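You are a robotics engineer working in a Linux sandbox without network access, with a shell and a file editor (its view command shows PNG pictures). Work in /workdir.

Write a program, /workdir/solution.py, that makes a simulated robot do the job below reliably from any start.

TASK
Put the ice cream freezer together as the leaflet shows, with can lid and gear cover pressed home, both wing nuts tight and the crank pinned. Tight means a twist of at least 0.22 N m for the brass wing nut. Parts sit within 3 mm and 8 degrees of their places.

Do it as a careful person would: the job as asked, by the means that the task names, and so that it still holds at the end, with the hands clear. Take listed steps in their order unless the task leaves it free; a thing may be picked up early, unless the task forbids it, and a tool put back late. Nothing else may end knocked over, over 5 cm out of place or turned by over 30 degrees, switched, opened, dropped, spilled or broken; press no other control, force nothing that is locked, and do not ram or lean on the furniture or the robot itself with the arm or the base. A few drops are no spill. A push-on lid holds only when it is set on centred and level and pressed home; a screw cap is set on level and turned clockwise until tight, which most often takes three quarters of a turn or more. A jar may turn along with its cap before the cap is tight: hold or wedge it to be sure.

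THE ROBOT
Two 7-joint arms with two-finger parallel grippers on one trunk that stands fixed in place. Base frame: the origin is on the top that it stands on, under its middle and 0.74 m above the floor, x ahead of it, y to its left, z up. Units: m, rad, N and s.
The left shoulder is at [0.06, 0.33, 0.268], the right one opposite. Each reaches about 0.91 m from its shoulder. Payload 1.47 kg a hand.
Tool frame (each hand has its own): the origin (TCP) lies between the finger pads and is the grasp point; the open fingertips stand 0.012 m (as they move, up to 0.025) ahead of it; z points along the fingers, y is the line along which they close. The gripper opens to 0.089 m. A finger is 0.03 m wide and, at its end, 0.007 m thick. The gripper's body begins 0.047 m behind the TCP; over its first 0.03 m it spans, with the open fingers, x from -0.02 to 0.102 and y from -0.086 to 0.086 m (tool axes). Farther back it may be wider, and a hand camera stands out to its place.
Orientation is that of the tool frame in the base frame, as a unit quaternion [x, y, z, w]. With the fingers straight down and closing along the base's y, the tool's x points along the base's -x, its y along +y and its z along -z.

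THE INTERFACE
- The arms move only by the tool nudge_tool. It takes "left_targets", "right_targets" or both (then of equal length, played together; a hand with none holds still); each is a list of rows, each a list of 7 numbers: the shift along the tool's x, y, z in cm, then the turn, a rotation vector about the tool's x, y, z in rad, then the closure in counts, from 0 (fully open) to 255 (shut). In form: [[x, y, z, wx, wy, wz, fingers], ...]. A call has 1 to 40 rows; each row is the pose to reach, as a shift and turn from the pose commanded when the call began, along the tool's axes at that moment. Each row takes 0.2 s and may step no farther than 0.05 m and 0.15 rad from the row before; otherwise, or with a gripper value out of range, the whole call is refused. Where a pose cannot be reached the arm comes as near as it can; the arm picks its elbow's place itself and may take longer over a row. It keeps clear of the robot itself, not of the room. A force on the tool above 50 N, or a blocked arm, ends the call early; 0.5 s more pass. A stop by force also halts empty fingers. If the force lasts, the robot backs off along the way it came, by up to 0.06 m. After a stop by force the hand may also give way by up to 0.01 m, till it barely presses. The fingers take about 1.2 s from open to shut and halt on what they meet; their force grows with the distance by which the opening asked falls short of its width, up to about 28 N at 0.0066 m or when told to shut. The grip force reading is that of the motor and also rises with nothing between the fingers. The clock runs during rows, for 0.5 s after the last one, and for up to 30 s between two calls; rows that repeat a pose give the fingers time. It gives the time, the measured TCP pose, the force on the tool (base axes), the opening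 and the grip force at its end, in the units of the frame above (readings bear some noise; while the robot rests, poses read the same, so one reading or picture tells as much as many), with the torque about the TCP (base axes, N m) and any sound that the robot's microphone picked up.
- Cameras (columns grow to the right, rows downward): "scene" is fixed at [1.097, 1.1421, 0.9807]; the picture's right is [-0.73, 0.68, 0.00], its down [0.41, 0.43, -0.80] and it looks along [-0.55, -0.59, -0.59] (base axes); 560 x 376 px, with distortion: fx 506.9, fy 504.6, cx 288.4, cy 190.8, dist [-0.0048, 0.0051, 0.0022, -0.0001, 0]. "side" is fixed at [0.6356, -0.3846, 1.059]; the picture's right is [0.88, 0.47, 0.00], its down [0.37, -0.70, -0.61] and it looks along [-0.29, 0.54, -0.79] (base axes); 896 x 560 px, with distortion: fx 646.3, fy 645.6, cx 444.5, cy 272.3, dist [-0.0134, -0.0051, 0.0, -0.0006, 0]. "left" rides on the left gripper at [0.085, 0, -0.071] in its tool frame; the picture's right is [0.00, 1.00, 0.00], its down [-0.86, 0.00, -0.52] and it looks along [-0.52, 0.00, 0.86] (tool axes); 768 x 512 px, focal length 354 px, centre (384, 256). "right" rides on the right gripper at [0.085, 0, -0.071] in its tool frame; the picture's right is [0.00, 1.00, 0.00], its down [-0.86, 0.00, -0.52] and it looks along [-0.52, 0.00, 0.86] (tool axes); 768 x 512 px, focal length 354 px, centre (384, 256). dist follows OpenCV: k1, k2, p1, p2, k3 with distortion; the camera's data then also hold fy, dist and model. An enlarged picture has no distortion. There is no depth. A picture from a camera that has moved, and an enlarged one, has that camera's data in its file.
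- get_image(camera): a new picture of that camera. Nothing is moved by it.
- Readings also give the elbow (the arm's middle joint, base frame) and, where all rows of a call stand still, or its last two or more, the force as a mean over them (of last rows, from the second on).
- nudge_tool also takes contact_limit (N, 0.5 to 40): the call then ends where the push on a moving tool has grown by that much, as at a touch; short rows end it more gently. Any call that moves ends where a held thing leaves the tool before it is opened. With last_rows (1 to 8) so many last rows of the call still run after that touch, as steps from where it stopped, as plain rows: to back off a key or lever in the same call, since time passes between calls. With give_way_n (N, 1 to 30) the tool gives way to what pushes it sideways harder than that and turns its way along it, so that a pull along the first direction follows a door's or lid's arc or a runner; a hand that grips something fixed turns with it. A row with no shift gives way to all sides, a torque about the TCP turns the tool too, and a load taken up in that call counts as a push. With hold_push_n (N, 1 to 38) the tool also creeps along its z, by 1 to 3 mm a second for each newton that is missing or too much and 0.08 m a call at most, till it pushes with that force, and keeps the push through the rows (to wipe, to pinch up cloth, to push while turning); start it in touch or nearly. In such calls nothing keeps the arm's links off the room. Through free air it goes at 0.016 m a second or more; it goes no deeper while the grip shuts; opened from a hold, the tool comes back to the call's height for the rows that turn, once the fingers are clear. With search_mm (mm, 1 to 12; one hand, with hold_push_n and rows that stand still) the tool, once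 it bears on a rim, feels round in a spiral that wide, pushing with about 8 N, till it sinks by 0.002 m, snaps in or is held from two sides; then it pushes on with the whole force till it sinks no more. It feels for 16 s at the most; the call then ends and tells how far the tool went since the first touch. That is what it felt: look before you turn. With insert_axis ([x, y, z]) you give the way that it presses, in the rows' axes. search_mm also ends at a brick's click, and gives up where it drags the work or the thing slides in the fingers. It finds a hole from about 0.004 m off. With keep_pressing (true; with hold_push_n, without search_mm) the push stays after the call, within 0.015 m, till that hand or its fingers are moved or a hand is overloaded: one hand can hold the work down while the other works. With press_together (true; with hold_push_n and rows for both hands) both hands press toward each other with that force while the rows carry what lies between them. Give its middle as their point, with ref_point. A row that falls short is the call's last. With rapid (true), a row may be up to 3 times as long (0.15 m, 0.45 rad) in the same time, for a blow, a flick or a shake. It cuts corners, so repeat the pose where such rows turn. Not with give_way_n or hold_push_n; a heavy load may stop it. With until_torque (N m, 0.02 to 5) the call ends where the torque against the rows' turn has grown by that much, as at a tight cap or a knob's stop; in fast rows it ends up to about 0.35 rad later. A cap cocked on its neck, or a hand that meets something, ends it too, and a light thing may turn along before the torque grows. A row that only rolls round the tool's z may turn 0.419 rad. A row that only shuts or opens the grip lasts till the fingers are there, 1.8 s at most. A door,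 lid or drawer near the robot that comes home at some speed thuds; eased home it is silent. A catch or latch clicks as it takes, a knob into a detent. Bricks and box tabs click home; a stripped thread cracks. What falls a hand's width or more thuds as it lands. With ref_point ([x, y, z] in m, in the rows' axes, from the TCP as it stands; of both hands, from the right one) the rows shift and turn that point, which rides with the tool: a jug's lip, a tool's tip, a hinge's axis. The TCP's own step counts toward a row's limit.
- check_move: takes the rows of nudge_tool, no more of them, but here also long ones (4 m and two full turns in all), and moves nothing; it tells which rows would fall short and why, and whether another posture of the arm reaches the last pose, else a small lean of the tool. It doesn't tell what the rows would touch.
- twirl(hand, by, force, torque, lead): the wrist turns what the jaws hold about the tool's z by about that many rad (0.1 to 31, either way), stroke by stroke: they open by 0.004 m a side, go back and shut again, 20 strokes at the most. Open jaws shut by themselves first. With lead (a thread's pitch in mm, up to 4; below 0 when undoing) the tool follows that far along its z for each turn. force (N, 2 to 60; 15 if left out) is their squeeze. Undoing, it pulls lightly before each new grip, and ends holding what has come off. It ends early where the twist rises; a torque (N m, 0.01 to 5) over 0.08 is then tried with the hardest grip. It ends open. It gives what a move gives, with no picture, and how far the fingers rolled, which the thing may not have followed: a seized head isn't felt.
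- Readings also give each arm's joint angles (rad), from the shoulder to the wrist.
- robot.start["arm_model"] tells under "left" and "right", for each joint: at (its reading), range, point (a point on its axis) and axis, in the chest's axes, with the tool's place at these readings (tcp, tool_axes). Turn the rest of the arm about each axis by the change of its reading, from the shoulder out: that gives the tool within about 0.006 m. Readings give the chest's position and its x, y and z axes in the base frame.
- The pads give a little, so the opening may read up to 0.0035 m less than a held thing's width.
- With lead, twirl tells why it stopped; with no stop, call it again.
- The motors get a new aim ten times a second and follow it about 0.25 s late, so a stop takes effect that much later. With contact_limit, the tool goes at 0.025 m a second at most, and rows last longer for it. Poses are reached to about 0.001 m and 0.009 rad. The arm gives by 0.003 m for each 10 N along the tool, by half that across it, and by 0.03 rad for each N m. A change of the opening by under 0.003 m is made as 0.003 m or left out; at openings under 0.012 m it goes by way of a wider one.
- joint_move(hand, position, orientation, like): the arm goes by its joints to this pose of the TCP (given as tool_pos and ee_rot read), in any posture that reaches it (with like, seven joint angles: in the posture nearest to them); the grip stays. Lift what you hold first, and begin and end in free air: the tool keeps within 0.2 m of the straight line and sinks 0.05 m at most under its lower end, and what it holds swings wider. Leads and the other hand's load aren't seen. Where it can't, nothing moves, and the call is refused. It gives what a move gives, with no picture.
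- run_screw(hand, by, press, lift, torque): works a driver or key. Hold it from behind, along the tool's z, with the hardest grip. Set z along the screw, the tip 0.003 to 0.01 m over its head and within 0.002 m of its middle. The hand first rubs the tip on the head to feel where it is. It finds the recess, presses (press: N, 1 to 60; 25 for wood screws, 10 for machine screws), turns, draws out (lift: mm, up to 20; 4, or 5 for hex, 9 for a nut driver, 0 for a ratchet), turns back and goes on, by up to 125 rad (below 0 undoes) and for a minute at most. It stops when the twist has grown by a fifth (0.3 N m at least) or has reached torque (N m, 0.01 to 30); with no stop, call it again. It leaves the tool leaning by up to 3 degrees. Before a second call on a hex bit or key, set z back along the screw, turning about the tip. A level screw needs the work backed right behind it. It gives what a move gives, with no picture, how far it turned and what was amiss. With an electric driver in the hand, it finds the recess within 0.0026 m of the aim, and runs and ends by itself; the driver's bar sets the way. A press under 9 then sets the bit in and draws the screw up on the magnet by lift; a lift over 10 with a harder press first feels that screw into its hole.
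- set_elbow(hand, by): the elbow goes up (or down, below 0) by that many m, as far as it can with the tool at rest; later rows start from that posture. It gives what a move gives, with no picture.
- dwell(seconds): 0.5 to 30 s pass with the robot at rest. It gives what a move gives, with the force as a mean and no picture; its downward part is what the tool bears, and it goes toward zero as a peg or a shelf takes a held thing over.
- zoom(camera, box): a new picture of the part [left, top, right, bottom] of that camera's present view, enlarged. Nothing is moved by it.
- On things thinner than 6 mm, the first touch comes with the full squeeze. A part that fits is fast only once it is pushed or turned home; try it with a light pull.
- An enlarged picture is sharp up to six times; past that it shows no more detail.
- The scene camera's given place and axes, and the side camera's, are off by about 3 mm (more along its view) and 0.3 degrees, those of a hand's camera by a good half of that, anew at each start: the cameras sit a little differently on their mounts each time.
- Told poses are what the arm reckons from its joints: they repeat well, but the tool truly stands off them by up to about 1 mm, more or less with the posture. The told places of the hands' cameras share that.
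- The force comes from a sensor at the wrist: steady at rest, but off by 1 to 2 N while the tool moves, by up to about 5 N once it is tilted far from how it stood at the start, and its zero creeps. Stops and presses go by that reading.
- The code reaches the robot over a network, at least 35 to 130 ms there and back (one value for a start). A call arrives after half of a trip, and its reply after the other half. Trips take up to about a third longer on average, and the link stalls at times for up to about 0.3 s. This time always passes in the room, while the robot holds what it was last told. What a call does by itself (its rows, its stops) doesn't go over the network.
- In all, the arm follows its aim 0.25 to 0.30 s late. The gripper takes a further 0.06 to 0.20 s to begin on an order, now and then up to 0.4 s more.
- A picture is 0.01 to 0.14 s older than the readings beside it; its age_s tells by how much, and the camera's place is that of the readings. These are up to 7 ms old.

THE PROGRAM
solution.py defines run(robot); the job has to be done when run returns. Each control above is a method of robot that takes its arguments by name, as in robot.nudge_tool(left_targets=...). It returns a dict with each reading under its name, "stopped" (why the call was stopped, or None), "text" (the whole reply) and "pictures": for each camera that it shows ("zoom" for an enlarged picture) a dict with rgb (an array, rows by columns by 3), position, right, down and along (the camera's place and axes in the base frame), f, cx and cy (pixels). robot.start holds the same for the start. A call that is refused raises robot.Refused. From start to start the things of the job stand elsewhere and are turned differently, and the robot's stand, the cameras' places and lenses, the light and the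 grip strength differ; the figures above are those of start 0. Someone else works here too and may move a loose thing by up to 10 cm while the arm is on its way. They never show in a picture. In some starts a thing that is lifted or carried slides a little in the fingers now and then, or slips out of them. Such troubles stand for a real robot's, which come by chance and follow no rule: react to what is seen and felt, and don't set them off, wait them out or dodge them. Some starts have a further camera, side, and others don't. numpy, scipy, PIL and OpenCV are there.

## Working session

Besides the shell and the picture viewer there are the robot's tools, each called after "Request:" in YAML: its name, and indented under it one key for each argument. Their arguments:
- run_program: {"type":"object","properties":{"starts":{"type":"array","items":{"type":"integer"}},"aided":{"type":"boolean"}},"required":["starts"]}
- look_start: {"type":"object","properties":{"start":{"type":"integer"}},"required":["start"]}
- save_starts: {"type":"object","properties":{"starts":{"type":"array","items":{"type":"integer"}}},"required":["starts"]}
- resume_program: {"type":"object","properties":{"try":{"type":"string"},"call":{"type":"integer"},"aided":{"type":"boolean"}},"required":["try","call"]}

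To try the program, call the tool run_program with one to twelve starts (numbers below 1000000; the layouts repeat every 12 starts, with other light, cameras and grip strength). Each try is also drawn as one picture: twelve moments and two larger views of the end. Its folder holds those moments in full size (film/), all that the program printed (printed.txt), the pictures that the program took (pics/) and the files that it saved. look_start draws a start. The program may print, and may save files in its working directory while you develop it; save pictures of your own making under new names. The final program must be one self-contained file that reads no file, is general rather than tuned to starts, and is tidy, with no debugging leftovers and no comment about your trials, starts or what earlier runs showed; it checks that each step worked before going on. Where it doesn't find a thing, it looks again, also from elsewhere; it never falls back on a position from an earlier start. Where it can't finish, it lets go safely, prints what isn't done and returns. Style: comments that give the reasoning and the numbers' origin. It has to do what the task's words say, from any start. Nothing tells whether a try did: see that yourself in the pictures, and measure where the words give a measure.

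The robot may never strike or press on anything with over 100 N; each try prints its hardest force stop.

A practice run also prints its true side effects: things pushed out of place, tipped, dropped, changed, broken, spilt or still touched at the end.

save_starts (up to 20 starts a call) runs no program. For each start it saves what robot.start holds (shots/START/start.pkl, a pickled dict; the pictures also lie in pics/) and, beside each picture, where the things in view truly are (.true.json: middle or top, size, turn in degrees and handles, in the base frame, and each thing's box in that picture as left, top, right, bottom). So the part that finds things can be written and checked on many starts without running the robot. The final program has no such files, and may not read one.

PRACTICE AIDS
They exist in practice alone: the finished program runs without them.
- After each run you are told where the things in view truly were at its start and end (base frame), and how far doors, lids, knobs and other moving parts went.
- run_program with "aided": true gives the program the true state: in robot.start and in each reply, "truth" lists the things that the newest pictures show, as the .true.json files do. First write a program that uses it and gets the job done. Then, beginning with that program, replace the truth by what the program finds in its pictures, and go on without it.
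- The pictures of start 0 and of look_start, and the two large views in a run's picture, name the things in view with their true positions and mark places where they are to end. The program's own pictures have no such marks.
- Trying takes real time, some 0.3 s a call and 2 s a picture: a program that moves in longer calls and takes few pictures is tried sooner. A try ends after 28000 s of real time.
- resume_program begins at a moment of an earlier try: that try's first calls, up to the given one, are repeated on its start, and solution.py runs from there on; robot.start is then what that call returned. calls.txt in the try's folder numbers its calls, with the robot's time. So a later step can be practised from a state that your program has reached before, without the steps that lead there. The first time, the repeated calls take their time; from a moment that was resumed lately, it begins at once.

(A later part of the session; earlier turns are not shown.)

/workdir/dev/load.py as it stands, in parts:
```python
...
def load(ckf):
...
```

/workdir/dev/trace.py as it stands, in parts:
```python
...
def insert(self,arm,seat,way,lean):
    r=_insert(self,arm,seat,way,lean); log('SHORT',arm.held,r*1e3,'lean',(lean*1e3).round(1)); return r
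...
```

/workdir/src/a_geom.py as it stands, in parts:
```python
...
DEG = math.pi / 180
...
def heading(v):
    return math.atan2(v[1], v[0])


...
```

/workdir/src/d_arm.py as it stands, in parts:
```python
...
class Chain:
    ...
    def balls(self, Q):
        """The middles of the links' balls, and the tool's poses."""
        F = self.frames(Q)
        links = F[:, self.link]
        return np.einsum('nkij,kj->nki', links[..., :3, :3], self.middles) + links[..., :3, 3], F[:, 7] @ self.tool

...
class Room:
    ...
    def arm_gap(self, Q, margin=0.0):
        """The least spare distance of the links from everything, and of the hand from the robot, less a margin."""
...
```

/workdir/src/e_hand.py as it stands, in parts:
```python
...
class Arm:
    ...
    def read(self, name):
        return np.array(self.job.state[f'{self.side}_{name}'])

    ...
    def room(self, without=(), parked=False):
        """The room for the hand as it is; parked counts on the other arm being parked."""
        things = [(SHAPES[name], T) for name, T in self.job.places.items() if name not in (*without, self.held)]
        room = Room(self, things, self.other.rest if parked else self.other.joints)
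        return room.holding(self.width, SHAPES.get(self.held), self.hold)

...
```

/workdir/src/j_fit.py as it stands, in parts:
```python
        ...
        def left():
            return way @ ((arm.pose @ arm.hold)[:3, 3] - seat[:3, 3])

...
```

```bash
cd /workdir && cat src/g_plan.py src/h_job.py
```

```text
# ---------------------------------------------------------------------------
# Planning: which hand takes a part how, and where it changes its grip
# ---------------------------------------------------------------------------

BACK = .07          # from this far behind a grip the camera has it in the middle of its picture

# One arm's visit to a pose of the part: from posture, the tool goes straight to tool.
Visit = namedtuple('Visit', 'cost arm grip posture tool')


def best(visits):
    return min(filter(None, visits), key=lambda visit: visit.cost, default=None)


def cheapest(ways):
    return min(ways, key=FIRST, default=None)


class Planner:
    """Plans the moves of one part among the things as they stand now."""

    def __init__(self, job, name):
        self.job, self.name = job, name
        self.part, self.shape = PARTS[name], SHAPES[name]
        self.rooms = {arm: arm.room([name], parked=True) for arm in job.arms}
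        self.known = {}

    def _visit(self, arm, grip, tool, spare, way_in, picking, least=.0005, stroke=0.0):
        """The empty hand comes or goes along its own z, the full one along way_in, at least least off all things."""
        room = self.rooms[arm]
        empty = [tool @ move(z=-BACK), tool]
        full = [tool, move(*way_in) @ tool]
        turning = [tool @ turn(EZ * stroke * share) for share in (0, .5, 1)] if stroke else [tool]
        shut = room.holding(grip.width)
        if shut.hand_gap([tool], -.001 if picking else -.002)[0] < 0:
            return None
        # The table's height is known better than any thing's place, hence 0.012 m to its credit.
        wide = room.holding(grip.width + spare)
        gap = min(wide.hand_gap(line(empty, .012, 1) + line(turning, 1, .3), -.012).min(),
                  shut.hand_gap(line(full, .012, 1), -.012).min())
        if gap < least:
            return None
        poses = empty + full[1:] if picking else full[::-1] + turning[1:] + [turning[-1] @ move(z=-.05)]
        found = wide.postures(poses, arm.joints)
        if found is None:
            return None
        # What has gone wrong before is tried again only for want of anything else.
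        failures = sum(arm is other and norm(rotvec(inv(tool) @ T)) < .3 and norm(tool[:3, 3] - T[:3, 3]) < .03
                       for other, T in self.job.failures)
        # An upper arm that leans far back swings the shoulder to and fro beside the tub with every stroke.
        swaying = max(-1.1 - found[2][1], 0) if stroke else 0
        cost = found[0] + grip.cost + 3 * max(1 - gap / .012, 0) ** 2 + 10 * (failures + swaying)
        return Visit(cost, arm, grip, found[1], tool)

    def take(self, arm, grip, T):
        way_out, T = self.job.way_out(self.name, T), unrolled(self.name, T)
        return best(self._visit(arm, grip, T @ twin @ grip.pose, grip.spare, way_out, True) for twin in self.part.twins)

    def _eased(self, T, grip):
        """The tool's pose for letting go of the part at T. With a flat hand, one that rights itself is left tilted."""
        tool = T @ grip.pose
        lean = math.acos(np.clip(-tool[2, 2], -1, 1))
        if T[2, 2] < .99 or lean < 55 * DEG:
            return tool
        away = unit(tool[:3, 2] * (1, 1, 0))
        corners = apply(T, self.shape.corners)
        foot = ((corners[corners[:, 2] < .001] - T[:3, 3]) @ away).max()
        tilt = min(self.part.rights * DEG, lean - 40 * DEG)
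        return displaced(tool, np.r_[0, 0, 0, tilt * np.cross(EZ, away)], T[:3, 3] + foot * away)

    def lay(self, arm, grip, T):
        """Setting the part down on the table at T."""
        room = self.rooms[arm].holding(grip.width, self.shape, inv(grip.pose))
        tools = [self._eased(T @ twin, grip) for twin in self.part.twins[::6 if self.part.twins is ROUND else 1]]
        return best(self._visit(arm, grip, tool, grip.spare, .04 * EZ, False, least=.008)
                    for tool in tools if room.hand_gap([tool], -1)[0] > .008)

    def seat(self, arm, grip):
        """Fitting the part."""
        base = self.job.places[self.part.base]
        stroke = math.pi if self.name in NUTS else 0.0
        return best(self._visit(arm, grip, base @ T @ grip.pose, .003, base[:3, :3] @ self.part.way_in, False, stroke=stroke)
                    for T in self.part.seats)

    def _once(self, method, *arguments):
        key = method, *(x.tobytes() if isinstance(x, np.ndarray) else x for x in arguments)
            self.known[key] = method(*arguments)

    def stops(self, T):
        """Poses on the table at which the part may wait for a new grip: where it lay, at T, then on open spots."""
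        here = apply(T, self.shape.middle) * (1, 1, 0)
        poses = [yaw @ move(*-apply(rest, self.shape.middle) * (1, 1, 0)) @ rest for yaw in turns(12) for rest in self.part.rests]
        poses.sort(key=lambda pose: norm(rotvec(pose @ inv(T))))
        stops = [move(*spot) @ pose for spot in [here] + self.job.spots(self.name, here) for pose in poses]
        # What falls off the table is gone for good, so those that may be near its edge come last.
        return sorted(stops, key=lambda stop: self.job.overhang(apply(stop, self.shape.corners)).max() > .03)

    def hops(self, T, count):
        """The cheapest way found from T to the seat in count hops: (cost, first take, its end), or None."""
        pairs = [(arm, grip) for arm in self.job.arms for grip in self.part.grips]
        if count > 1:
            return self.relay(list(filter(None, (self._once(self.take, *pair, T) for pair in pairs))), count)
        ends = filter(None, (self._once(self.seat, arm, grip) for arm, grip in pairs if grip.final))
        both = [(self._once(self.take, end.arm, end.grip, T), end) for end in ends]
        return cheapest((take.cost + end.cost, take, None) for take, end in both if take)

    def relay(self, takes, count):
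        """The same for a way that begins with one of the takes and ends its first hop on the table."""
        ways, takes = [], sorted(takes, key=lambda take: take.cost)[:8]
        for stop in self.waiting if takes else ():
            for take in takes:
                end = self._once(self.lay, take.arm, take.grip, stop)
                rest = end and self._once(self.hops, stop, count - 1)
                if rest:
                    # The grips that cannot fit the part are the least secure, so their ways should be short.
                    far = norm(end.tool[:3, 3] - take.tool[:3, 3]) + .15 * norm(rotvec(inv(end.tool) @ take.tool))
                    ways.append((take.cost + end.cost + rest[0] + 6 * far, take, stop))
                if end:
                    break
            if len(ways) >= (8 if count == self.depth else 2):
                break
        return cheapest(ways)

    def plan(self):
        """The first hop of a good way: its cost, how to take the part, and where to set it down (None: its seat)."""
        T, ways = self.job.places[self.name], []
        self.waiting = self.stops(T)
        if any(self._once(self.seat, arm, grip) for arm in self.job.arms for grip in self.part.grips if grip.final):
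            for self.depth in (1, 2, 3):
                ways += filter(None, [self.hops(T, self.depth)])
                if ways and cheapest(ways)[0] < 5 * self.depth + 6:
                    break
        return cheapest(ways)

    def put_by(self, arm, grip):
        """Where to set down the part that arm holds in this grip: best where it can go on from, else anywhere."""
        self.waiting = self.stops(arm.source)
        for self.depth in (2, 3):
            way = self.relay([Visit(0, arm, grip, arm.joints, arm.pose)], self.depth)
            if way:
                return way[2]
        # Failing that it is let go leaning, with the hand as much more upright as it takes.
        for share in (0, .25, .5, .75, 1):
            for stop in self.waiting:
                fingers = (stop @ grip.pose)[:3, 2]
                spin = share * math.acos(np.clip(-fingers[2], -1, 1)) * unit(np.cross(EZ, fingers))
                T = resting(self.name, displaced(stop, np.r_[0, 0, 0, spin], apply(stop, self.shape.middle)))[0]
                if self.lay(arm, grip, T):
                    return T
        raise Trouble(f'the {self.name} cannot be set down as it is held')

    def rough_grips(self, T):
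        """Grips from all sides, low over the table, on whatever of the part at T then lies between the pads."""
        points = apply(T, self.shape.cloud()[0])
        low = points[points[:, 2] < .025]
        cells = np.unique(np.round((low - apply(T, self.shape.middle))[:, :2] / .04), axis=0, return_inverse=True)[1]
        for cell in set(cells.ravel()):
            point = move(*low[cells.ravel() == cell].mean(0)[:2], .008)
            for grip in (grip for yaw in range(0, 360, 30) for grip in cornered(point, yaw, [0, 30, 55], 20, 7)):
                x, y, z = apply(inv(grip.pose), points).T
                y = y[(np.abs(x) < .013) & (np.abs(y) < .05) & (-.01 < z) & (z < fingertip(.02) - .002)]
                if len(y) > 10 and np.ptp(y) < OPEN - .015:
                    tool = grip.pose @ move(y=(y.min() + y.max()) / 2)
                    yield Grip(inv(T) @ tool, np.ptp(y), .014, False, 30 / len(y))

    def drag(self):
        """How to draw the part into the open in a rough grip: (cost, visit, shift), or None."""
        T, ways = self.job.places[self.name], []
        shifts = np.array([U[:3, 0] * size for U in turns(12) for size in (.05, .1)])
        merits = self.job.openness(self.name, apply(T, self.shape.middle) * (1, 1, 0) + shifts)
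        rough = list(self.rough_grips(T))
        for arm in self.job.arms:
            whole = arm.room(parked=True)
            takes = [self._visit(arm, grip, T @ grip.pose, grip.spare, .002 * EZ, True) for grip in rough
                     if whole.holding(grip.width + grip.spare).hand_gap([T @ grip.pose], -1)[0] > .002]
            for take in sorted(filter(None, takes), key=FIRST)[:6]:
                room = self.rooms[arm].holding(take.grip.width, self.shape, inv(take.grip.pose))
                least = min(room.hand_gap([take.tool], -1)[0] - .001, .004)
                for k in np.argsort(-merits)[:np.sum(merits > -9)]:
                    end = move(*shifts[k]) @ take.tool
                    poses = [take.tool @ move(z=-BACK), take.tool, end, end @ move(z=-BACK)]
                    if (room.hand_gap(line(poses[1:], .01, 1), -1).min() > least
                            and room.postures(poses, take.posture, take.posture)):
                        ways.append((take.cost - 100 * merits[k], take, shifts[k]))
                        break
        return cheapest(ways)


# ---------------------------------------------------------------------------
# The job
# ---------------------------------------------------------------------------

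# Points on the table and camera places from which each hand sees its half of the reachable table.
LOOKOUTS = {'right': [((.33, -.1), (.4, -.17, .55)), ((.15, .1), (.24, .05, .55)), ((.38, .2), (.45, .15, .58))],
            'left': [((.45, .42), (.45, .42, .52)), ((.22, .62), (.28, .64, .5))]}


class Job:
    def __init__(self, robot):
        self.robot, self.state = robot, robot.start
        self.moved = False                  # whether the last call moved an arm
        self.snaps = 0                      # how many push fits were heard to go home
        self.places = {}                    # the poses of the things
        self.lost = {}                      # the last poses of things that have to be looked for
        self.assembly = ['tub']             # the tub and what is fitted to it
        self.failures = []                  # arms with the tool poses at which something went wrong
        self.ahead = None                   # the level direction away from the wall
        self.wall = [(EX, -.14)]            # until it is known, nothing low goes far behind the feet
        self.table = None                   # the lines round the area that is known to be table
        self.home = self.stand = None       # where the tub was found, and where it stands for the work
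        self.arms = self.left, self.right = Arm(self, 'left'), Arm(self, 'right')
        self.left.other, self.right.other = self.right, self.left

    def call(self, name, **arguments):
        try:
            reply = getattr(self.robot, name)(**arguments)
        except self.robot.Refused as refusal:
            raise Trouble(f'the robot refuses a call: {refusal}') from None
        if 'left_tool_pos' in reply:
            self.state = reply
        self.moved = name in ('joint_move', 'nudge_tool')
        self.snaps += any(row.startswith('heard') and 'snap' in row for row in reply['text'].splitlines())
        return reply

    # -- what is known of the scene ----------------------------------------

    def note(self, name, T):
        """Note a thing's pose. What is fitted together moves along, level."""
        if name in self.assembly and name in self.places:
            before = self.places[name]
            step = np.r_[T[:3, 3] - before[:3, 3], rotvec(T @ inv(before)) * EZ]
            for other in self.assembly:
                self.places[other] = displaced(self.places[other], step, before[:3, 3])
        # A round part that has fallen over is reckoned with its x side up, as its grips are.
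        if PARTS[name].twins is ROUND and abs(T[2, 2]) < .9:
            T = T @ turn(EZ * math.atan2(T[2, 1], T[2, 0]))
        self.places[name] = T

    def take_stock(self):
        """Work out from the things' places where there is table, and where the wall may be."""
        if self.ahead is None:              # the tub is set out square to the table
            self.ahead = unit(self.places['tub'][:3, 0] * (1, 1, 0))
        feet = [arm.chain.foot for arm in self.arms]
        self.table = ConvexHull(np.array([T[:3, 3] for T in self.places.values()] + feet)[:, :2]).equations
        # The wall is behind both the leaflet's stand and the arms' feet.
        backs = [self.ahead @ foot - .07 for foot in feet]
        if 'leaflet' in self.places:
            backs.append((apply(self.places['leaflet'], [(-.193, y, 0) for y in (-.21, .21)]) @ self.ahead).min())
        self.wall = [(self.ahead, min(backs))]

    def overhang(self, points):
        """How far points are beyond the area that is known to be table."""
        return (points[:, :2] @ self.table[:, :2].T + self.table[:, 2]).max(1)

    def openness(self, name, points):
        """How good points on the table are for a part to wait at: clear of things and in easy reach (-9: not at all)."""
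        things = np.concatenate([apply(T, SHAPES[other].cloud()[0][::5]) for other, T in self.places.items()
                                 if other != name] + [TRUNK[:5, :3]]) * (1, 1, 0)
        free = cKDTree(things).query(points)[0] - SHAPES[name].radius
        reach = np.min([norm(points - arm.chain.foot) for arm in self.arms], 0)
< truncated lines 265-305 >
...in self.arms:
            mirror = arm.chain.mirror
            out = heading(self.ahead) - mirror * 60 * DEG if arm is self.left else -30 * DEG
            shoulder = heading(self.places['tub'][:3, 3] - arm.chain.foot) - 10 * DEG if arm is self.left else out
            for angle in (shoulder, shoulder + swing):
                rest = np.array([mirror * angle, -.15, mirror * (out - angle), 1.6, 0, 1.5, 0])
                if angle == shoulder or (abs(rest[2]) < 2.9 and arm.room().arm_gap(rest[None])[0] > .005):
                    arm.rest = rest

    def park(self, arm):
        if np.abs(arm.joints - arm.rest).max() > .15:
            arm.travel(arm.rest)

    # -- finding things ----------------------------------------------------

    def fixed_views(self):
        """Enlarged quarters of the fixed cameras' pictures; unlike the whole ones they are undistorted."""
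        views = []
        for camera in sorted(set(self.robot.start['pictures']) - {'left', 'right'}):
            height, width = self.robot.start['pictures'][camera]['rgb'].shape[:2]
            for u, v in ((0, 0), (.45, 0), (0, .45), (.45, .45)):
                window = [int(x) for x in (u * width, v * height, (u + .55) * width, (v + .55) * height)]
                view = View(self.call('zoom', camera=camera, box=window)['pictures']['zoom'])
                # From over a metre away, 3 mm and 0.3 degrees put things some 8 mm off.
                view.robot, view.trust = np.r_[TRUNK, self.left.body(), self.right.body()], .2
                views.append(view)
        return views

    def face(self, arm, point, eye):
        """Bring the hand's camera to eye, looking at point; returns whether the arm can get there."""
        along = unit(np.subtract(point, eye))
        camera = move(*eye) @ turn(np.cross(-EZ, along) / np.sinc(math.acos(-along[2]) / math.pi)) @ turn(EX * math.pi)
        room = arm.room() if arm.held else arm.room().holding(OPEN)
        tools = [camera @ roll @ inv(arm.mount) for roll in turns(8)]
        found = [room.postures([tool], arm.joints) for tool in tools if room.hand_gap([tool])[0] > .03]
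        for _, posture, _ in sorted(filter(None, found), key=FIRST)[:2]:
            if arm.room().route(arm.joints, posture):
                arm.travel(posture)
                if not arm.held and arm.width < OPEN - .003:
                    arm.jaws(OPEN)
                return True
        return False

    def look_round(self, arm):
        return [arm.picture() for point, eye in LOOKOUTS[arm.side] if self.face(arm, (*point, 0), eye)]

    def candidates(self, name, views, low=(-.2, -.6), high=(.9, .9), level=0.0, doubt=1.0):
        """Where the views show a thing that rests at the height level, the likeliest pose first.

        With a doubt under 1, finds pass that only a closer look can settle.
        """
        shape, part = SHAPES[name], PARTS[name]
        own = (self.assembly if name in self.assembly else [name]) + [arm.held for arm in self.arms]
        things = [(SHAPES[other], T) for other, T in self.places.items() if other not in own]
        taken = [apply(T, other.middle) for other, T in things if other.radius < .07] + [9 * EZ]
        rests = [move(z=self.places[name][2, 3])] if name in self.assembly[1:] else part.rests
        shift, rated, unmasked = max(shape.radius / 22, .004), [], views
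        views, spread = [view.among(things) for view in views], (shift, shift, .001, .01, .01, .08)
        if level:                           # what has fallen onto the tub lies on rims and brackets of several heights
            rests, spread = perches(name, level), (shift, shift, .007, .12, .12, .08)
        # The leaflet stands between the tub and the white wall, from which only its print tells it.
        front, check = (self.places.get('tub'), printed) if name == 'leaflet' else (None, painted)
        for score, T in search(shape, rests, part.twins, unmasked if level else views, low, high, front):
            if score > doubt * LEAST[name] and norm(apply(T, shape.middle) - taken).min() > .02:
                some = clearest(shape, T, views, 3)
                T, quality = fit(shape, T, some, spread, count=120)
                paint = max(check(shape, T, some), check(shape, T, views))      # glare may bleach the nearest
                if some and quality.mean() > .25 and (paint > .45 * doubt or name == 'block'):
                    rated.append((score / 2 + quality.mean() + paint, T))
        poses = [T for _, T in sorted(rated, key=FIRST, reverse=True)]
        if name == 'tub':                   # only its pad tells its two ways round apart
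            poses = [max((T @ twin for twin in turns(2)), key=lambda T: painted(Shape(('steel', PAD)), T, views)) for T in poses]
        return poses

    def detect(self, name, views, *area, **options):
        """Search the views for a thing and note its place; returns whether it was found."""
        for T in self.candidates(name, views, *area, **options):
            self.note(name, T)
            return True
        return False

    def survey(self):
        """Find the things, and draw the tub away from the left arm before that arm stirs."""
        for arm in self.arms:
            arm.calibrate()
        views = self.fixed_views() + [arm.picture() for arm in self.arms] + self.look_round(self.right)
        for name in LEAST:
            self.detect(name, views)
        if 'tub' not in self.places:
            self.find('tub')
        self.take_stock()
        views = [view.among([(SHAPES['tub'], self.places['tub'])]) for view in views]
        self.home, self.stand = self.places['tub'], self.tub_move()
        self.slide_tub([self.right])
        self.choose_rests()
        self.park(self.right)
        views += self.look_round(self.left)
        # With all views the search is made afresh; a first find stays only if its place is left over.
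        first, self.places = self.places, {'tub': self.places['tub']}
        for name in list(LEAST)[1:]:
            self.detect(name, views)
        for name, T in first.items():
            if name not in self.places and all(norm(T[:3, 3] - U[:3, 3]) > .025 for U in self.places.values()):
                self.places[name] = T
        self.lost = {name: None for name in ORDER if name not in self.places}
        self.take_stock()

    def find(self, name):
        """Look for a thing in its seat if it was over that, round its last place, then all over the table."""
        last = self.lost.get(name)
        near = last is not None and (self.find_in_seat(name, last) or self.find_near(name, last))
        if not near and not self.find_anywhere(name):
            raise Impasse(f'the {name} is not to be seen')
        self.lost.pop(name, None)

    def find_lost(self, *names):
        for name in [name for name in self.lost if name in names]:
            self.find(name)

    def landmark(self):
        """The thing that best tells where the freezer stands: the frame hides much of the tub."""
        return 'frame' if 'frame' in self.assembly else 'tub'

    def by_distance(self, point):
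        return sorted(self.arms, key=lambda arm: norm(arm.pose[:3, 3] - point))

    def over_tub(self, T):
        """Whether something at T is where it may touch the tub's top or fall onto it."""
        return T[2, 3] > .02 and norm(T[:2, 3] - self.places['tub'][:2, 3]) < .2

    def find_in_seat(self, name, last):
        part = PARTS[name]
        if name in self.assembly:
            return self.examine(name, [last])
        if part.base not in self.assembly or not self.over_tub(last):
            return False
        seats = part.seats[:max(len(part.seats) // len(part.twins), 1)]
        return self.examine(name, [self.places[part.base] @ move(*unit(part.way_in) * short) @ T
                                   for T in seats for short in (0, min(part.entry, .008))])

    def find_near(self, name, last):
        """Look from more and more sides; what is moved by a hand or falls mostly stays within 0.2 m."""
        middle, views = apply(last, SHAPES[name].middle) * (1, 1, 0), []
        levels = [0, RIM] if name not in self.assembly and self.over_tub(last) else [0]
        height = .36 + (RIM if name in self.assembly else SHAPES[name].middle[2] + levels[-1] / 2)
        for arm in self.by_distance(middle):
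            self.park(arm.other)
            for side in (0, -EX, -EY, EX, EY):
                if self.face(arm, middle, middle + .13 * side + height * EZ):
                    views.append(arm.picture())
                    for level in levels if len(views) > 1 else ():
                        found = self.candidates(name, views[-3:], middle - .2, middle + .2, level)
                        if found and self.examine(name, found[:1]):
                            return True
        return False

    def find_anywhere(self, name):
        views = self.fixed_views()
        for arm in self.arms:
            self.park(arm.other)
            views += self.look_round(arm)
        tried = []
        for T in self.candidates(name, views, doubt=.7):
            if len(tried) < 4 and all(norm(T[:3, 3] - U[:3, 3]) > SHAPES[name].radius for U in tried):
                if self.examine(name, [T]):
                    return True
                tried.append(T)
        return False

    def close_views(self, name, T):
        """An arm and its two close views of a thing at T, from different sides."""
        shape = SHAPES[name]
        middle = apply(T, shape.middle)
        open_side = heading(middle - self.places.get('tub', T)[:3, 3])
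        for arm in self.by_distance(middle):
            self.park(arm.other)
            views = []
            for side in (30, -30, 90, -90, 150, -150):
                eye = middle + (.17 + 1.2 * shape.radius) * unit(.45 * turn(EZ * (open_side + side * DEG))[:3, 0] + EZ)
                if len(views) < 2 and self.face(arm, middle, eye):
                    views.append(self.snap(arm, apply(T, shape.corners), .025))
            if views:
                break
        return arm, views

    def examine(self, name, guesses):
        """Look closely whether a thing lies as one of the guesses has it, and note how; returns whether it does."""
        arm, views = self.close_views(name, guesses[0])
        if views and name not in self.assembly and abs(lowest(name, guesses[0])) < .003:
            middle = apply(guesses[0], SHAPES[name].middle)
            guesses = guesses + self.candidates(name, [view for view, _ in views], middle - .025, middle + .025)[:1]
        T, quality = max((self.refine(arm, name, T, views, .003) for T in guesses), key=lambda found: found[1])
        if quality > max(proof(name), .4):
            self.note(name, T)
        return quality > max(proof(name), .4)

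    # -- making room -------------------------------------------------------

    def slide_tub(self, arms):
        """Slide the tub by its rim to where it should stand for the work."""
        for _ in range(3):
            now = self.places['tub']
            planner = Planner(self, 'tub')
            both = [[planner.take(arm, grip, T) for T in (now, self.stand)] for arm in arms for grip in planner.part.grips]
            visit = best(a._replace(cost=a.cost + b.cost) for a, b in both if a and b)
            if visit is None or np.allclose(now, self.stand, atol=.005):
                return
            try:
                arm = visit.arm
                if arm.other in arms:
                    self.park(arm.other)
                self.fetch('tub', visit)
                arm.glide(self.stand @ inv(arm.hold), step=.004, spin=.03, contact_limit=25)
                self.release(arm, visit.grip.spare)
                self.locate(arm, self.landmark(), .005)
                return
            except Trouble as trouble:
                self.recover(trouble)
                self.find_lost(*self.assembly)
                if norm(self.places['tub'][:3, 3] - now[:3, 3]) > .05:      # then it was not the robot's doing
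                    self.home, self.stand = self.places['tub'], self.tub_move()

    def mind_tub(self):
        """The light tub creeps under the work; slide it back before it is out of place."""
        off, crept = inv(self.home) @ self.places['tub'], inv(self.stand) @ self.places['tub']
        if (norm(off[:3, 3]) > .046 or norm(rotvec(off)) > 25 * DEG) and norm(crept[:3, 3]) < .05:
            self.slide_tub(self.arms)

    def tub_move(self):
        """Where the tub should stand so that the shoulders and a turning hand clear its studs.

        The shoulder's bulge sweeps 0.135 m round the foot at a wing nut's height, and the wings
        add 0.024 m. The move stays within the 0.05 m and 30 degrees that count as in place.
        """
        tub, feet = self.places['tub'], np.array([arm.chain.foot for arm in self.arms])
        others = {name: apply(T, SHAPES[name].cloud()[0]) for name, T in self.places.items() if name != 'tub'}
        points = np.concatenate([*others.values(), [9 * EX]])
        # The tub's wall widens by 1 in 15 from a radius of 0.083 m.
        walls = .083 + points[:, 2] / 15
        handles = np.array([apply(T, PARTS[name].grips[0].pose[:3, 3] if name == 'dasher' else SHAPES[name].middle)
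                            for name, T in self.places.items() if name in ORDER] + [9 * EX])

        def rate(step, spin):
            T = move(*step) @ tub @ turn(EZ * spin)
            gaps = [(norm((points - tub[:3, 3] - share * step)[:, :2]) - walls).min() for share in (0, .5, 1)]
            ends = apply(T, [(-.106, 0, 0), (.106, 0, 0), (0, .14, 0)])
            tight = np.clip((.168, .168, .19) - norm(ends[:, None] - feet).min(1), 0, 1).sum()
            crowded = np.clip(.17 - norm((handles - T[:3, 3])[:, :2]), 0, 1)
            effort = .05 * norm(step) + .01 * abs(spin) + .008 * bool(norm(step) or spin)
            return tight + 6 * crowded @ crowded + effort + (min(gaps) < min(.008, gaps[0])), T

        rated = [rate(size * T[:3, 0], spin * DEG) for size in (0, .015, .03, .04) for T in turns(18 if size else 1)
                 for spin in (0, -10, 10, -20, 20)]
        goals = [T for cost, T in sorted(rated, key=FIRST)[:30] if cost < 1]
        return next((T for T in goals if self.nuts_in_reach(T)), goals[0])

    def nuts_in_reach(self, tub):
        """Whether a hand could turn each of the nuts, were the tub at that pose."""
        trial = copy.copy(self)
        trial.places = {name: T for name, T in self.places.items() if name not in ORDER}
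        trial.places.update(tub=tub, frame=tub @ PARTS['frame'].seats[0])
        trial.arms = trial.left, trial.right = copy.copy(self.left), copy.copy(self.right)
        for arm, other in zip(trial.arms, trial.arms[::-1]):
            arm.job, arm.other = trial, other
        trial.choose_rests()
        return all(any(Planner(trial, name).seat(arm, PARTS[name].grips[0]) for arm in trial.arms) for name in NUTS)
```

```bash
cd /workdir && cat src/i_work.py; grep -n "RESULT lid" -A40 runs/039_start68/log.txt | cut -c1-200 | head -50; ls runs/039_start68 | head -50
```

```text
    # -- measuring ---------------------------------------------------------

    def measure(self, arm, name, guess, views, spread, **options):
        """Fit a standing thing's shape to views (each with the tool's pose); returns its pose and the fit's quality."""
        T, quality = fit(SHAPES[name], guess, [view.among(arm.things(tool, name)) for view, tool in views], spread, **options)
        return T, quality.max(initial=0)

    def snap(self, arm, points, rim=.006):
        """A view for measuring, with the tool's pose. After a move the arm settles by another half mm."""
        if self.moved:
            self.call('dwell', seconds=.5)
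        return arm.picture(points, rim), arm.pose

    def refine(self, arm, name, guess, views, shift):
        """Measure a thing that may be off by shift; returns its pose and the fit's quality."""
        if abs(lowest(name, guess)) < .003:
            guess = resting(name, guess)[0]
        spin = 1e-4 if PARTS[name].twins is ROUND and guess[2, 2] > .9 else .06
        T, quality = self.measure(arm, name, guess, views, (shift, shift, .0007, .01, .01, spin))
        if quality < .6 and name not in self.assembly:      # it may have rocked over, or lean on something
            tilted, better = self.measure(arm, name, guess, views, (shift, shift, .003, .17, .17, 2 * spin))
            if better > quality + .12:
                return tilted, better
        return T, quality

    def locate(self, arm, name, shift=.003):
        """Measure a standing thing from where the hand is."""
        view = self.snap(arm, apply(self.places[name], SHAPES[name].corners), .003 + 3 * shift)
        T, quality = self.refine(arm, name, self.places[name], [view], shift)
        if quality < proof(name):
            raise Lost(name)
        self.note(name, T)

    def inspect(self, arm):
        """Measure how the held part sits between the fingers; returns whether it could be made out."""
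        name, shape, tool, pads = arm.held, SHAPES[arm.held], arm.pose, .01 * EZ
        # It can swing about the pads, and slide between them along its weight or against a push.
        y = tool[:3, 1]
        across = unit(np.cross(y, EZ + .01 * tool[:3, 2]))
        axes = np.c_[across, y, np.cross(across, y)]

        def rate(hold, view, slide, swing, doubt):
            spread = max(slide / 4, .0006), .0005, slide, .02, swing, .02
            T, quality = fit(shape, tool @ hold, [view.among(arm.things(tool, name))], spread,
                             axes=axes, pivot=apply(inv(hold), pads))
            return quality[0] - doubt, inv(tool) @ T

        # Most often it has hardly stirred; a slide or a swing has to earn belief by a better fit.
        view = arm.picture(apply(tool @ arm.hold, shape.corners))
        rated = [rate(arm.hold, view, .0006, .015, 0), rate(arm.hold, view, .004, .08, .06)]
        if max(rated, key=FIRST)[0] < .42:
            view = arm.picture()
            for swung in sorted(np.arange(-1.6, 1.61, .16), key=abs):
                rated.append(rate(displaced(arm.hold, np.r_[0, 0, 0, swung * EY], pads), view, .004, .08, .1))
                if rated[-1][0] > .45:
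                    break
            rated.append(rate(max(rated, key=FIRST)[1], view, .003, .05, .08))
        quality, hold = max(rated, key=FIRST)
        if quality > .25:
            arm.hold = hold
        return quality > .25

    def check_hold(self, arm):
        """Look at the held part, and give up the plan for it if it has swung or cannot be made out."""
        before = arm.hold
        if not self.inspect(arm) and arm.grip.final:
            arm.grip = replace(arm.grip, final=False)
            raise Trouble(f'the {arm.held} cannot be made out in the hand')
        if norm(rotvec(inv(before) @ arm.hold)) > 10 * DEG:
            arm.swings += 1
            raise Trouble(f'the {arm.held} has swung in the fingers')

    def vantages(self, arm, name, marks):
        """Two poses near the tool's from which the camera sees the marks well, and from different sides."""
        start, room = arm.aim, arm.room()
        points = np.concatenate(marks)
        options = []
        for tilt in (0, -.5, .5):           # a hand that leans far has to be righted for the look
            if tilt and max(option[0] for option in options) > .15:
                break
            for shift in np.mgrid[-2:3, -2:3, 0:2].reshape(3, -1).T * .04:
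                tool = move(*shift) @ start @ turn(EY * tilt)
                view = arm.view(tool)
                seen = view.sees(points, arm.things(tool, None))
                rays = points - view.eye
                options.append((np.mean(seen * np.minimum(.13 / norm(rays), 1)) - .3 * norm(shift), unit(rays), tool))
        chosen = []
        for _ in range(2):
            def merit(option):
                apart = norm(np.cross(option[1], chosen[0][1])).mean() if chosen else 1
                return option[0] * min(apart, .5)
            for option in sorted(options, key=merit, reverse=True)[:25]:
                way = [chosen[0][2] if chosen else start, option[2], start]
                if (room.hand_gap(line(way, .015, .1)).min() > min(.008, room.hand_gap([start])[0] - .002)
                        and room.postures([start] + way, arm.joints, arm.joints)):
                    chosen.append(option)
                    break
            if not chosen:
                return [start]
        return [option[2] for option in chosen]

    def sight(self, arm, name, marks, more=()):
        """Measure a fitted thing round its marks with this arm, so that the arm's own errors cancel."""
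        start = arm.aim
        groups = [apply(self.places[name], mark) for mark in marks] + list(more)
        views = []
        for tool in self.vantages(arm, name, groups):
            arm.glide(tool)
            views += [self.snap(arm, group) for group in groups if arm.view(tool).sees(group, arm.things(tool, None)).mean() > .2]
        arm.glide(start)
        spin = 1e-4 if PARTS[name].twins is ROUND else .02
        for shift in (.002, .006):
            T, quality = self.measure(arm, name, self.places[name], views, (shift, shift, .001, .003, .003, spin),
                                      pivot=np.concatenate(marks).mean(0))
            if quality > proof(name) or not views:   # out of this hand's view, it is taken as it was last seen
                self.note(name, T)
                return views
        raise Lost(name)

    # -- handling ----------------------------------------------------------

    def close_in(self, name, visit):
        """Bring the open hand round a thing as the visit plans it, with two looks on the way."""
        arm, grip = visit.arm, visit.grip
        relative = inv(unrolled(name, self.places[name])) @ visit.tool
        arm.jaws(grip.width + grip.spare)
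        arm.travel(visit.posture)
        self.locate(arm, name, .005)
        tool, room = unrolled(name, self.places[name]) @ relative, arm.room([name])
        if (norm(np.cross(tool[:3, 1], visit.tool[:3, 1])) > .2 or room.hand_gap([tool], -.002)[0] < 0
                or not room.postures([arm.pose, tool], arm.joints, arm.joints)):
            raise Trouble(f'the {name} lies otherwise than was thought')
        arm.glide(tool @ move(z=-.035))
        self.locate(arm, name)
        tool = unrolled(name, self.places[name]) @ relative
        # The fingertips keep 1 mm off the table, but a nut's lower wing may end 4 mm over it and needs their all.
        height = Room.height(hand_balls(grip.width), tool)
        tool = move(z=-height if lying_nut(name, self.places[name]) else max(.001 - height, 0)) @ tool
        arm.glide(tool, step=.004, contact_limit=6)
        if norm(arm.pose[:3, 3] - tool[:3, 3]) > .003:
            raise Trouble(f'the fingers meet something beside the {name}')

    def fetch(self, name, visit):
        """Take a thing in the visit's grip."""
        arm, grip = visit.arm, visit.grip
        self.failures.append((arm, visit.tool))             # until it has worked
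        self.close_in(name, visit)
        # Asking for 9 mm less gives the full squeeze, and fingers that miss do not ride up on the thing.
        arm.jaws(grip.width - .009 if grip.width > .025 else 0)
        if not -.0045 < arm.width - grip.width < .003:
            arm.jaws(grip.width + grip.spare)
            raise Trouble(f'the fingers miss the {name}')
        arm.closure = counts(0)
        arm.held, arm.hold, arm.grip, arm.source = name, inv(arm.pose) @ self.places[name], grip, self.places[name]
        arm.swings = 0
        self.failures.pop()

    def dislodge(self, name):
        """Draw a part that no hand can take as it lies along the table into the open; returns whether it could."""
        way = Planner(self, name).drag()
        if way:
            _, visit, shift = way
            arm = visit.arm
            self.park(arm.other)
            self.failures.append((arm, visit.tool))
            self.close_in(name, visit)
            start = arm.pose
            arm.jaws(0)
            arm.glide(move(*shift + .002 * EZ) @ arm.aim, step=.005, contact_limit=12)
            self.places[name] = arm.pose @ inv(start) @ self.places[name]
            arm.jaws(visit.grip.width + visit.grip.spare)
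            arm.glide(arm.aim @ move(z=-BACK), step=.01)
        return bool(way)

    def lift(self, arm):
        arm.glide(move(*self.way_out(arm.held, arm.source)) @ arm.aim, step=.01)
        self.inspect(arm)
        if arm.held == 'dasher' and arm.grip.final:
            self.upend(arm)

    def upend(self, arm):
        """Stand the dasher on end over the place where it lay, so that it hangs from the fingers on its way."""
        T, room = arm.aim @ arm.hold, arm.room()
        toward, floor = -unit(T[:3, 2] * (1, 1, 0)), lowest('dasher', T)
        for shift in (.09, 0, .18):         # from the hand staying over its place to the foot doing so
            way = [displaced(T, np.r_[shift * (1 - math.cos(angle)) * toward, angle * np.cross(EZ, toward)], arm.aim[:3, 3])
                   for angle in np.linspace(0, math.acos(T[2, 2]), 13)]
            tools = [move(z=floor - lowest('dasher', U)) @ U @ inv(arm.hold) for U in way]
            if room.hand_gap(tools).min() > .008 and room.postures(tools, arm.joints, arm.joints):
                arm.glide(*tools[1:], spin=.08)
                return

    def release(self, arm, spare):
        """Open the fingers by spare and draw them back."""
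        self.note(arm.held, arm.pose @ arm.hold)
        arm.held = None
        arm.jaws(arm.grip.width + spare)
        arm.glide(arm.aim @ move(z=-.02), step=.005)
        arm.glide(arm.aim @ move(z=.02 - BACK))

    def sags(self, arm):
        """Whether the hand holds the frame too weakly to keep it level. Other parts come to hang as they are fitted."""
        return arm.held == 'frame' and arm.swings > 1

    def as_held(self, arm):
        """The grip as it is now. A frame that sags has to go back to the table, which turns it level again."""
        return replace(arm.grip, final=False) if self.sags(arm) else replace(arm.grip, pose=inv(arm.hold), cost=0)

    def lay(self, arm, stop=None):
        """Set the held part down on the table, at the pose stop if it can be done as it is held."""
        name, grip = arm.held, self.as_held(arm)
        planner = Planner(self, name)
        if stop is None or not planner.lay(arm, grip, stop):
            stop = planner.put_by(arm, grip)
        visit = planner.lay(arm, grip, stop)
        goal = visit.tool @ arm.hold
        self.failures.append((arm, visit.tool))             # until it has worked
        arm.travel(visit.posture)
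        self.failures.pop()
        if not self.sags(arm):
            self.check_hold(arm)
        tool = goal @ inv(arm.hold)
        if not arm.glide(move(z=.006) @ tool, step=.005, contact_limit=8)['stopped']:
            arm.glide(move(z=-.003) @ tool, step=.001, contact_limit=3)
        self.release(arm, grip.spare)
        self.places[name] = stop
        self.locate(arm, name)

    def recover(self, trouble):
        """After a trouble, mark what is lost, and draw the hands back from whatever they are near."""
        print(f'{trouble}; trying again')
        if isinstance(trouble, Lost):
            if trouble.name not in self.assembly:
                self.lost[trouble.name] = self.places.pop(trouble.name)
            if trouble.name in self.assembly or self.over_tub(self.lost[trouble.name]):
                self.lost = {self.landmark(): self.places[self.landmark()], **self.lost}
        for arm in self.arms:
            back = [arm.pose, arm.pose @ move(z=-.05)]
            room = arm.room()
            try:
                if arm.held and room.hand_gap(back[:1])[0] < .008:
                    arm.glide(move(*self.way_out(arm.held, arm.pose @ arm.hold)) @ arm.pose, step=.004, contact_limit=15)
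                elif not arm.held and room.hand_gap(back[:1])[0] < .04 and room.hand_gap(back[1:])[0] > 0:
                    arm.glide(back[1], step=.01, contact_limit=15)
            except Lost as loss:
                self.recover(loss)
183:RESULT lid in can [  0.3  -0.4 146. ] [ 0.1  0.  89.7] t=332 wall 627 cpu 92 mem 348
184-#### INSTALL frame
185-PLAN frame cost 12.5 left grip 1 stop False 6.4s
186-168 t=340.0 jaws l [266.8 208.8 258.9] F [ 0.2  0.5 -0.1] M [-0.08  0.03  0.  ] w=29.9  
187-169 t=341.5 travel l [266.7 208.9 319.1] F [ 0.2  0.3 -0.1] M [-0.05  0.03  0.01] w=29.9  
188-170 t=344.7 travel l [228.  462.3 127.9] F [ 0.2  0.7 -0.2] M [-0.1   0.03  0.01] w=29.9  the left upper arm leant on something, up to 107 N | stopped (left hand): the arm was blocked (upper arm o
189-   JOINTS [ 0.229 -1.246 -0.901  2.934 -0.857  1.401 -1.435] asked [ 0.243 -1.375 -1.023  2.988 -1.002  1.456 -1.504]
190-PRINT the left arm was stopped on its way: stopped (left hand): the arm was blocked (upper arm on something outside); the commanded pose is now the measured one; trying again
191-PLAN frame cost 14.3 left grip 0 stop False 5.7s
192-171 t=351.2 jaws l [228.1 462.3 128. ] F [ 0.3  0.3 -0.1] M [-0.04  0.05  0.  ] w=29.9  
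193-172 t=354.8 travel l [235.9 463.6 119.2] F [ 0.   0.4 -0.1] M [-0.06  0.    0.01] w=29.9  the left forearm leant on something, up to 74 N | stopped (left hand): the arm was blocked (forearm on som
194-   JOINTS [ 0.279 -1.203 -0.948  2.929 -0.902  1.365 -0.271] asked [ 0.242 -1.376 -1.023  2.988 -1.002  1.457  1.637]
195-PRINT the left arm was stopped on its way: stopped (left hand): the arm was blocked (forearm on something outside); the commanded pose is now the measured one; trying again
196-PLAN frame cost 19.7 left grip 6 stop False 6.6s
197-173 t=362.6 jaws l [235.9 463.6 119.1] F [ 0.   0.3 -0.2] M [-0.04  0.    0.01] w=38.1  
198-174 t=364.0 travel l [267.4 411.1  96.6] F [0.1 0.7 0.2] M [-0.1   0.03  0.  ] w=38.1  
199-  fit#37 locate frame n=1 q=[0.66] d= [-0.38  0.5  -0.03] r= [-0.12  0.15  0.2 ]
200-177 t=366.3 close_in l [267.  412.2  60.9] F [-0.2  0.6  0.1] M [-0.09 -0.01  0.01] w=38.1  
201-  fit#38 locate frame n=1 q=[0.67] d= [0.18 0.14 0.11] r= [ 0.22  0.1  -0.03]
202-180 t=370.0 close_in l [267.6 412.2  26.7] F [-0.1  0.4  0. ] M [-0.06  0.    0.01] w=38.1 {'contact_limit': 6} 
203-181 t=371.4 jaws l [267.5 412.2  26.7] F [-0.1  0.6  0.5] M [ 0.06 -0.03  0.11] w=25.8  
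204-182 t=373.0 lift l [267.6 412.1  67. ] F [ 0.1  0.4 -4.2] M [-0.17 -0.15  0.  ] w=25.8  
205-  fit#39 rate frame n=1 q=[0.53] d= [-0.07  0.05  0.16] r= [-0.22  0.14 -0.32]
206-  fit#40 rate frame n=1 q=[0.55] d= [-0.1   0.11  0.27] r= [-0.18  0.32 -0.24]
207-184 t=377.8 travel l [333.1 397.4 216.8] F [ 0.   0.4 -4.2] M [-0.12 -0.17  0.  ] w=25.8  
208-185 t=378.9 travel l [333.3 397.9 217.3] F [ 0.2  0.4 -3.9] M [-0.13 -0.17  0.01] w=25.8  
209-186 t=381.9 travel l [330.5 259.3 324.1] F [ 0.   0.8 -3.8] M [-0.17 -0.19  0.  ] w=25.8  
210-187 t=383.1 travel l [330.5 259.4 324. ] F [-0.1  0.6 -3.8] M [-0.16 -0.2   0.  ] w=25.8  
211-   JOINTS [ 0.527 -0.7   -0.173  2.354 -0.134  1.482  0.581] asked [ 0.415 -0.691 -0.098  2.356 -0.083  1.476  0.521]
212-188 t=384.4 travel l [314.5 214.3 346. ] F [ 0.   0.4 -4. ] M [-0.14 -0.18  0.  ] w=25.8  
213-189 t=385.6 travel l [314.1 215.  345.8] F [ 0.3  0.5 -4. ] M [-0.15 -0.13  0.01] w=25.8  
214-   JOINTS [ 0.55  -0.672 -0.089  2.281 -0.045  1.538  0.62 ] asked [ 0.42  -0.671 -0.002  2.285  0.007  1.534  0.555]
215-190 t=387.0 travel l [313.9 215.1 285.3] F [ 0.3  0.5 -3.9] M [-0.14 -0.14  0.01] w=25.8  
216-191 t=388.2 travel l [313.9 214.9 285.6] F [ 0.2  0.5 -3.9] M [-0.16 -0.16  0.01] w=25.8  
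217-  fit#41 rate frame n=1 q=[0.52] d= [0.1  0.04 0.  ] r= [0.02 0.18 0.07]
218-  fit#42 rate frame n=1 q=[0.51] d= [ 0.1   0.07 -0.04] r= [0.02 0.34 0.17]
219-193 t=390.5 sight l [314.4 134.3 285.6] F [ 0.1  0.6 -4. ] M [-0.16 -0.15  0.01] w=25.8  
220-197 t=394.7 sight l [313.9 295.  285.3] F [ 0.1  0.3 -3.9] M [-0.13 -0.17  0.01] w=25.8  
221-201 t=397.7 sight l [314.8 215.1 285.9] F [ 0.1  0.8 -3.8] M [-0.2  -0.17  0.01] w=25.8  
222-  fit#43 sight tub n=4 q=[0.42 0.76 0.41 0.87] d= [-0.06  0.32  1.02] r= [-0.06 -0.11  0.37]
223-  fit#44 line_up dasher n=4 q=[0.   0.58 0.   0.4 ] d= [-0.01 -0.02 -0.27] r= [ 0.14  0.02 -0.02]
calls.txt
ck_0042_can.pkl
ck_0084_dasher.pkl
ck_0123_lid.pkl
ck_0167_frame.pkl
ck_0170_frame.pkl
ck_0172_frame.pkl
ck_0210_nut1.pkl
ck_0233_nut1.pkl
ck_0353_nut2.pkl
ck_0385_nut2.pkl
ck_0510_gear.pkl
ck_0551_cover.pkl
ck_0593_crank.pkl
ck_0625_crank.pkl
ck_0657_pin.pkl
ck_survey.pkl
f001.pkl
f001_fingers.jpg
f002.pkl
f002_fingers.jpg
f003.pkl
f003_tub.jpg
f004.pkl
f004_tub.jpg
f005.pkl
f005_tub.jpg
f006.pkl
f006_can.jpg
f007.pkl
f007_can.jpg
f008.pkl
f008_can.jpg
f009.pkl
f009_can.jpg
f010.pkl
f010_can.jpg
f011.pkl
f011_can.jpg
f012.pkl
f012_tub.jpg
f013.pkl
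f013_can.jpg
f014.pkl
f014_can.jpg
f015.pkl
f015_can.jpg
f016.pkl
f016_dasher.jpg
f017.pkl
```

```bash
cd /workdir && cat dev/load.py && cat > /tmp/w.py <<'E'
import sys; sys.path.insert(0,'/workdir/dev')
exec(open('/workdir/dev/load.py').read())
job=load('039_start68/ck_0167_frame.pkl')
say(job.wall, job.ahead, {k:np.round(T[:3,3],3) for k,T in job.places.items()})
say('leaflet yaw', heading(job.places['leaflet'][:3,0])/DEG if 'leaflet' in job.places else None)
ch=job.left.chain
for q in ([0.229,-1.246,-0.901,2.934,-0.857,1.401,-1.435],[0.243,-1.375,-1.023,2.988,-1.002,1.456,-1.504],[0.279,-1.203,-0.948,2.929,-0.902,1.365,-0.271]):
    m,_=ch.balls(np.array([q]))
    m=m[0]
    k=np.argsort(m[:,0]-ch.radii)[:5]
    say(q)
    for i in k: say('  link',ch.link[i],np.round(m[i],3),ch.radii[i],'back',round(m[i,0]-ch.radii[i],3))
    say(job.left.room().arm_gap(np.array([q])))
E
timeout 100 python3 /tmp/w.py; grep -n "^17[0-2]\b" -A3 runs/039_start68/calls.txt | cut -c1-300 | head; ls runs/039_start68/film runs/039_start68/pics | head -40
```

```text
import sys; sys.argv=['x']; exec(open('/workdir/dev/mc.py').read())
import base64,zlib
def load(ckf):
    ck=pickle.load(open(f'/workdir/runs/{ckf}.pkl','rb'))
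    for pic in ck['start']['pictures'].values(): pic['rgb']=pic['rgb'].shape
    r=Fake(0); job=restore(r,base64.b64encode(zlib.compress(pickle.dumps(ck)))); r.st=dict(ck['state']); r.st['pictures']={}
    r.ch={a.side:a.chain for a in job.arms}
    for a in job.arms: r.set(a.side,np.array(ck['state'][a.side+'_joint angles']))
    job.state=r.st
    for a in job.arms: a.aim=a.pose; r.aim[a.side]=a.pose
    return job
170:170 344.7 s joint_move
171:171 351.2 s nudge_tool
172:172 354.8 s joint_move
173-173 362.6 s nudge_tool
174-174 364.0 s joint_move
175-175 365.1 s dwell
runs/039_start68/film:
00_0s.png
01_52s.png
02_128s.png
03_164s.png
04_231s.png
05_292s.png
06_409s.png
07_508s.png
08_703s.png
09_869s.png
10_1133s.png
11_1195s.png

runs/039_start68/pics:
000_left.json
000_left.png
000_right.json
000_right.png
000_scene.json
000_scene.png
000_side.json
000_side.png
001_zoom.json
001_zoom.png
002_zoom.json
002_zoom.png
003_zoom.json
003_zoom.png
004_zoom.json
004_zoom.png
005_zoom.json
005_zoom.png
006_zoom.json
006_zoom.png
007_zoom.json
007_zoom.png
008_zoom.json
008_zoom.png
009_zoom.jsonTraceback (most recent call last):
  File "/tmp/w.py", line 3, in <module>
    job=load('039_start68/ck_0167_frame.pkl')
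  File "<string>", line 4, in load
FileNotFoundError: [Errno 2] No such file or directory: '/workdir/runs/039_start68/ck_0167_frame.pkl.pkl'
```

Request:
look_start:
  start: 68

```text
time_s: 0.0
left_tool_pos: [0.0681, 0.7303, 0.3583]
left_ee_rot: [0.0, 1.0, 0.0, 0.0]
left_wrist_force: [0.0, 0.0, 0.0]
left_ft_torque: [0.0, 0.0, 0.0]
left_width: 0.0887
left_grasp_force: 0.1
left_joint angles: [-1.496, -0.258, -0.045, 1.937, -0.012, 1.464, 1.602]
left_elbow: [0.056, 0.3057, 0.5649]
right_tool_pos: [0.5493, -0.3298, 0.358]
right_ee_rot: [0.0, 1.0, 0.0, 0.0]
right_wrist_force: [0.0, 0.0, 0.0]
right_ft_torque: [0.0, 0.0, 0.0]
right_width: 0.0887
right_grasp_force: 0.1
right_joint angles: [1.915, -0.703, -1.36, 1.567, -0.693, 1.71, -2.637]
right_elbow: [0.169, -0.4831, 0.499]
chest position: [0.0001, -0.0, 0.2679]
chest axes: [[1.0, 0.0, 0.0], [0.0, 1.0, 0.0], [0.0, 0.0, 1.0]]
pictures: runs/040_start68/pics/000_scene.png, runs/040_start68/pics/000_right.png, runs/040_start68/pics/000_left.png, runs/040_start68/pics/000_side.png
```

```bash
cd /workdir && sed -i 's/ck_0167_frame.pkl/ck_0167_frame/' /tmp/w.py && timeout 100 python3 /tmp/w.py
```

```text
[(array([ 0.999, -0.049, -0.   ]), np.float64(-0.3032709518097503))] [ 0.999 -0.049 -0.   ] {'tub': array([ 0.267,  0.209, -0.001]), 'can': array([0.266, 0.209, 0.025]), 'leaflet': array([-0.019,  0.819,  0.   ]), 'frame': array([0.221, 0.414, 0.   ]), 'lid': array([0.267, 0.209, 0.171]), 'dasher': array([0.267, 0.209, 0.029]), 'crank': array([0.339, 0.452, 0.012]), 'cover': array([ 0.178,  0.683, -0.   ]), 'gear': array([0.273, 0.622, 0.   ]), 'nut 1': array([0.411, 0.435, 0.009]), 'nut 2': array([0.455, 0.14 , 0.009]), 'pin': array([ 0.419,  0.264, -0.   ]), 'block': array([0.382, 0.569, 0.   ])}
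leaflet yaw 13.254633210033893
[0.229, -1.246, -0.901, 2.934, -0.857, 1.401, -1.435]
  link 4 [-0.198  0.471  0.348] 0.047 back -0.245
  link 3 [-0.188  0.389  0.395] 0.047 back -0.235
  link 3 [-0.187  0.41   0.414] 0.047 back -0.234
  link 4 [-0.171  0.495  0.373] 0.047 back -0.218
  link 3 [-0.157  0.381  0.364] 0.047 back -0.204
[0.036]
[0.243, -1.375, -1.023, 2.988, -1.002, 1.456, -1.504]
  link 4 [-0.206  0.475  0.302] 0.047 back -0.253
  link 3 [-0.201  0.424  0.376] 0.047 back -0.248
  link 3 [-0.2    0.4    0.361] 0.047 back -0.247
  link 4 [-0.18   0.502  0.324] 0.047 back -0.227
  link 3 [-0.166  0.389  0.334] 0.047 back -0.213
[0.027]
[0.279, -1.203, -0.948, 2.929, -0.902, 1.365, -0.271]
  link 4 [-0.188  0.482  0.357] 0.047 back -0.235
  link 3 [-0.179  0.401  0.406] 0.047 back -0.226
  link 3 [-0.176  0.423  0.424] 0.047 back -0.223
  link 4 [-0.16   0.506  0.379] 0.047 back -0.207
  link 3 [-0.15   0.392  0.373] 0.047 back -0.197
[0.04]
```

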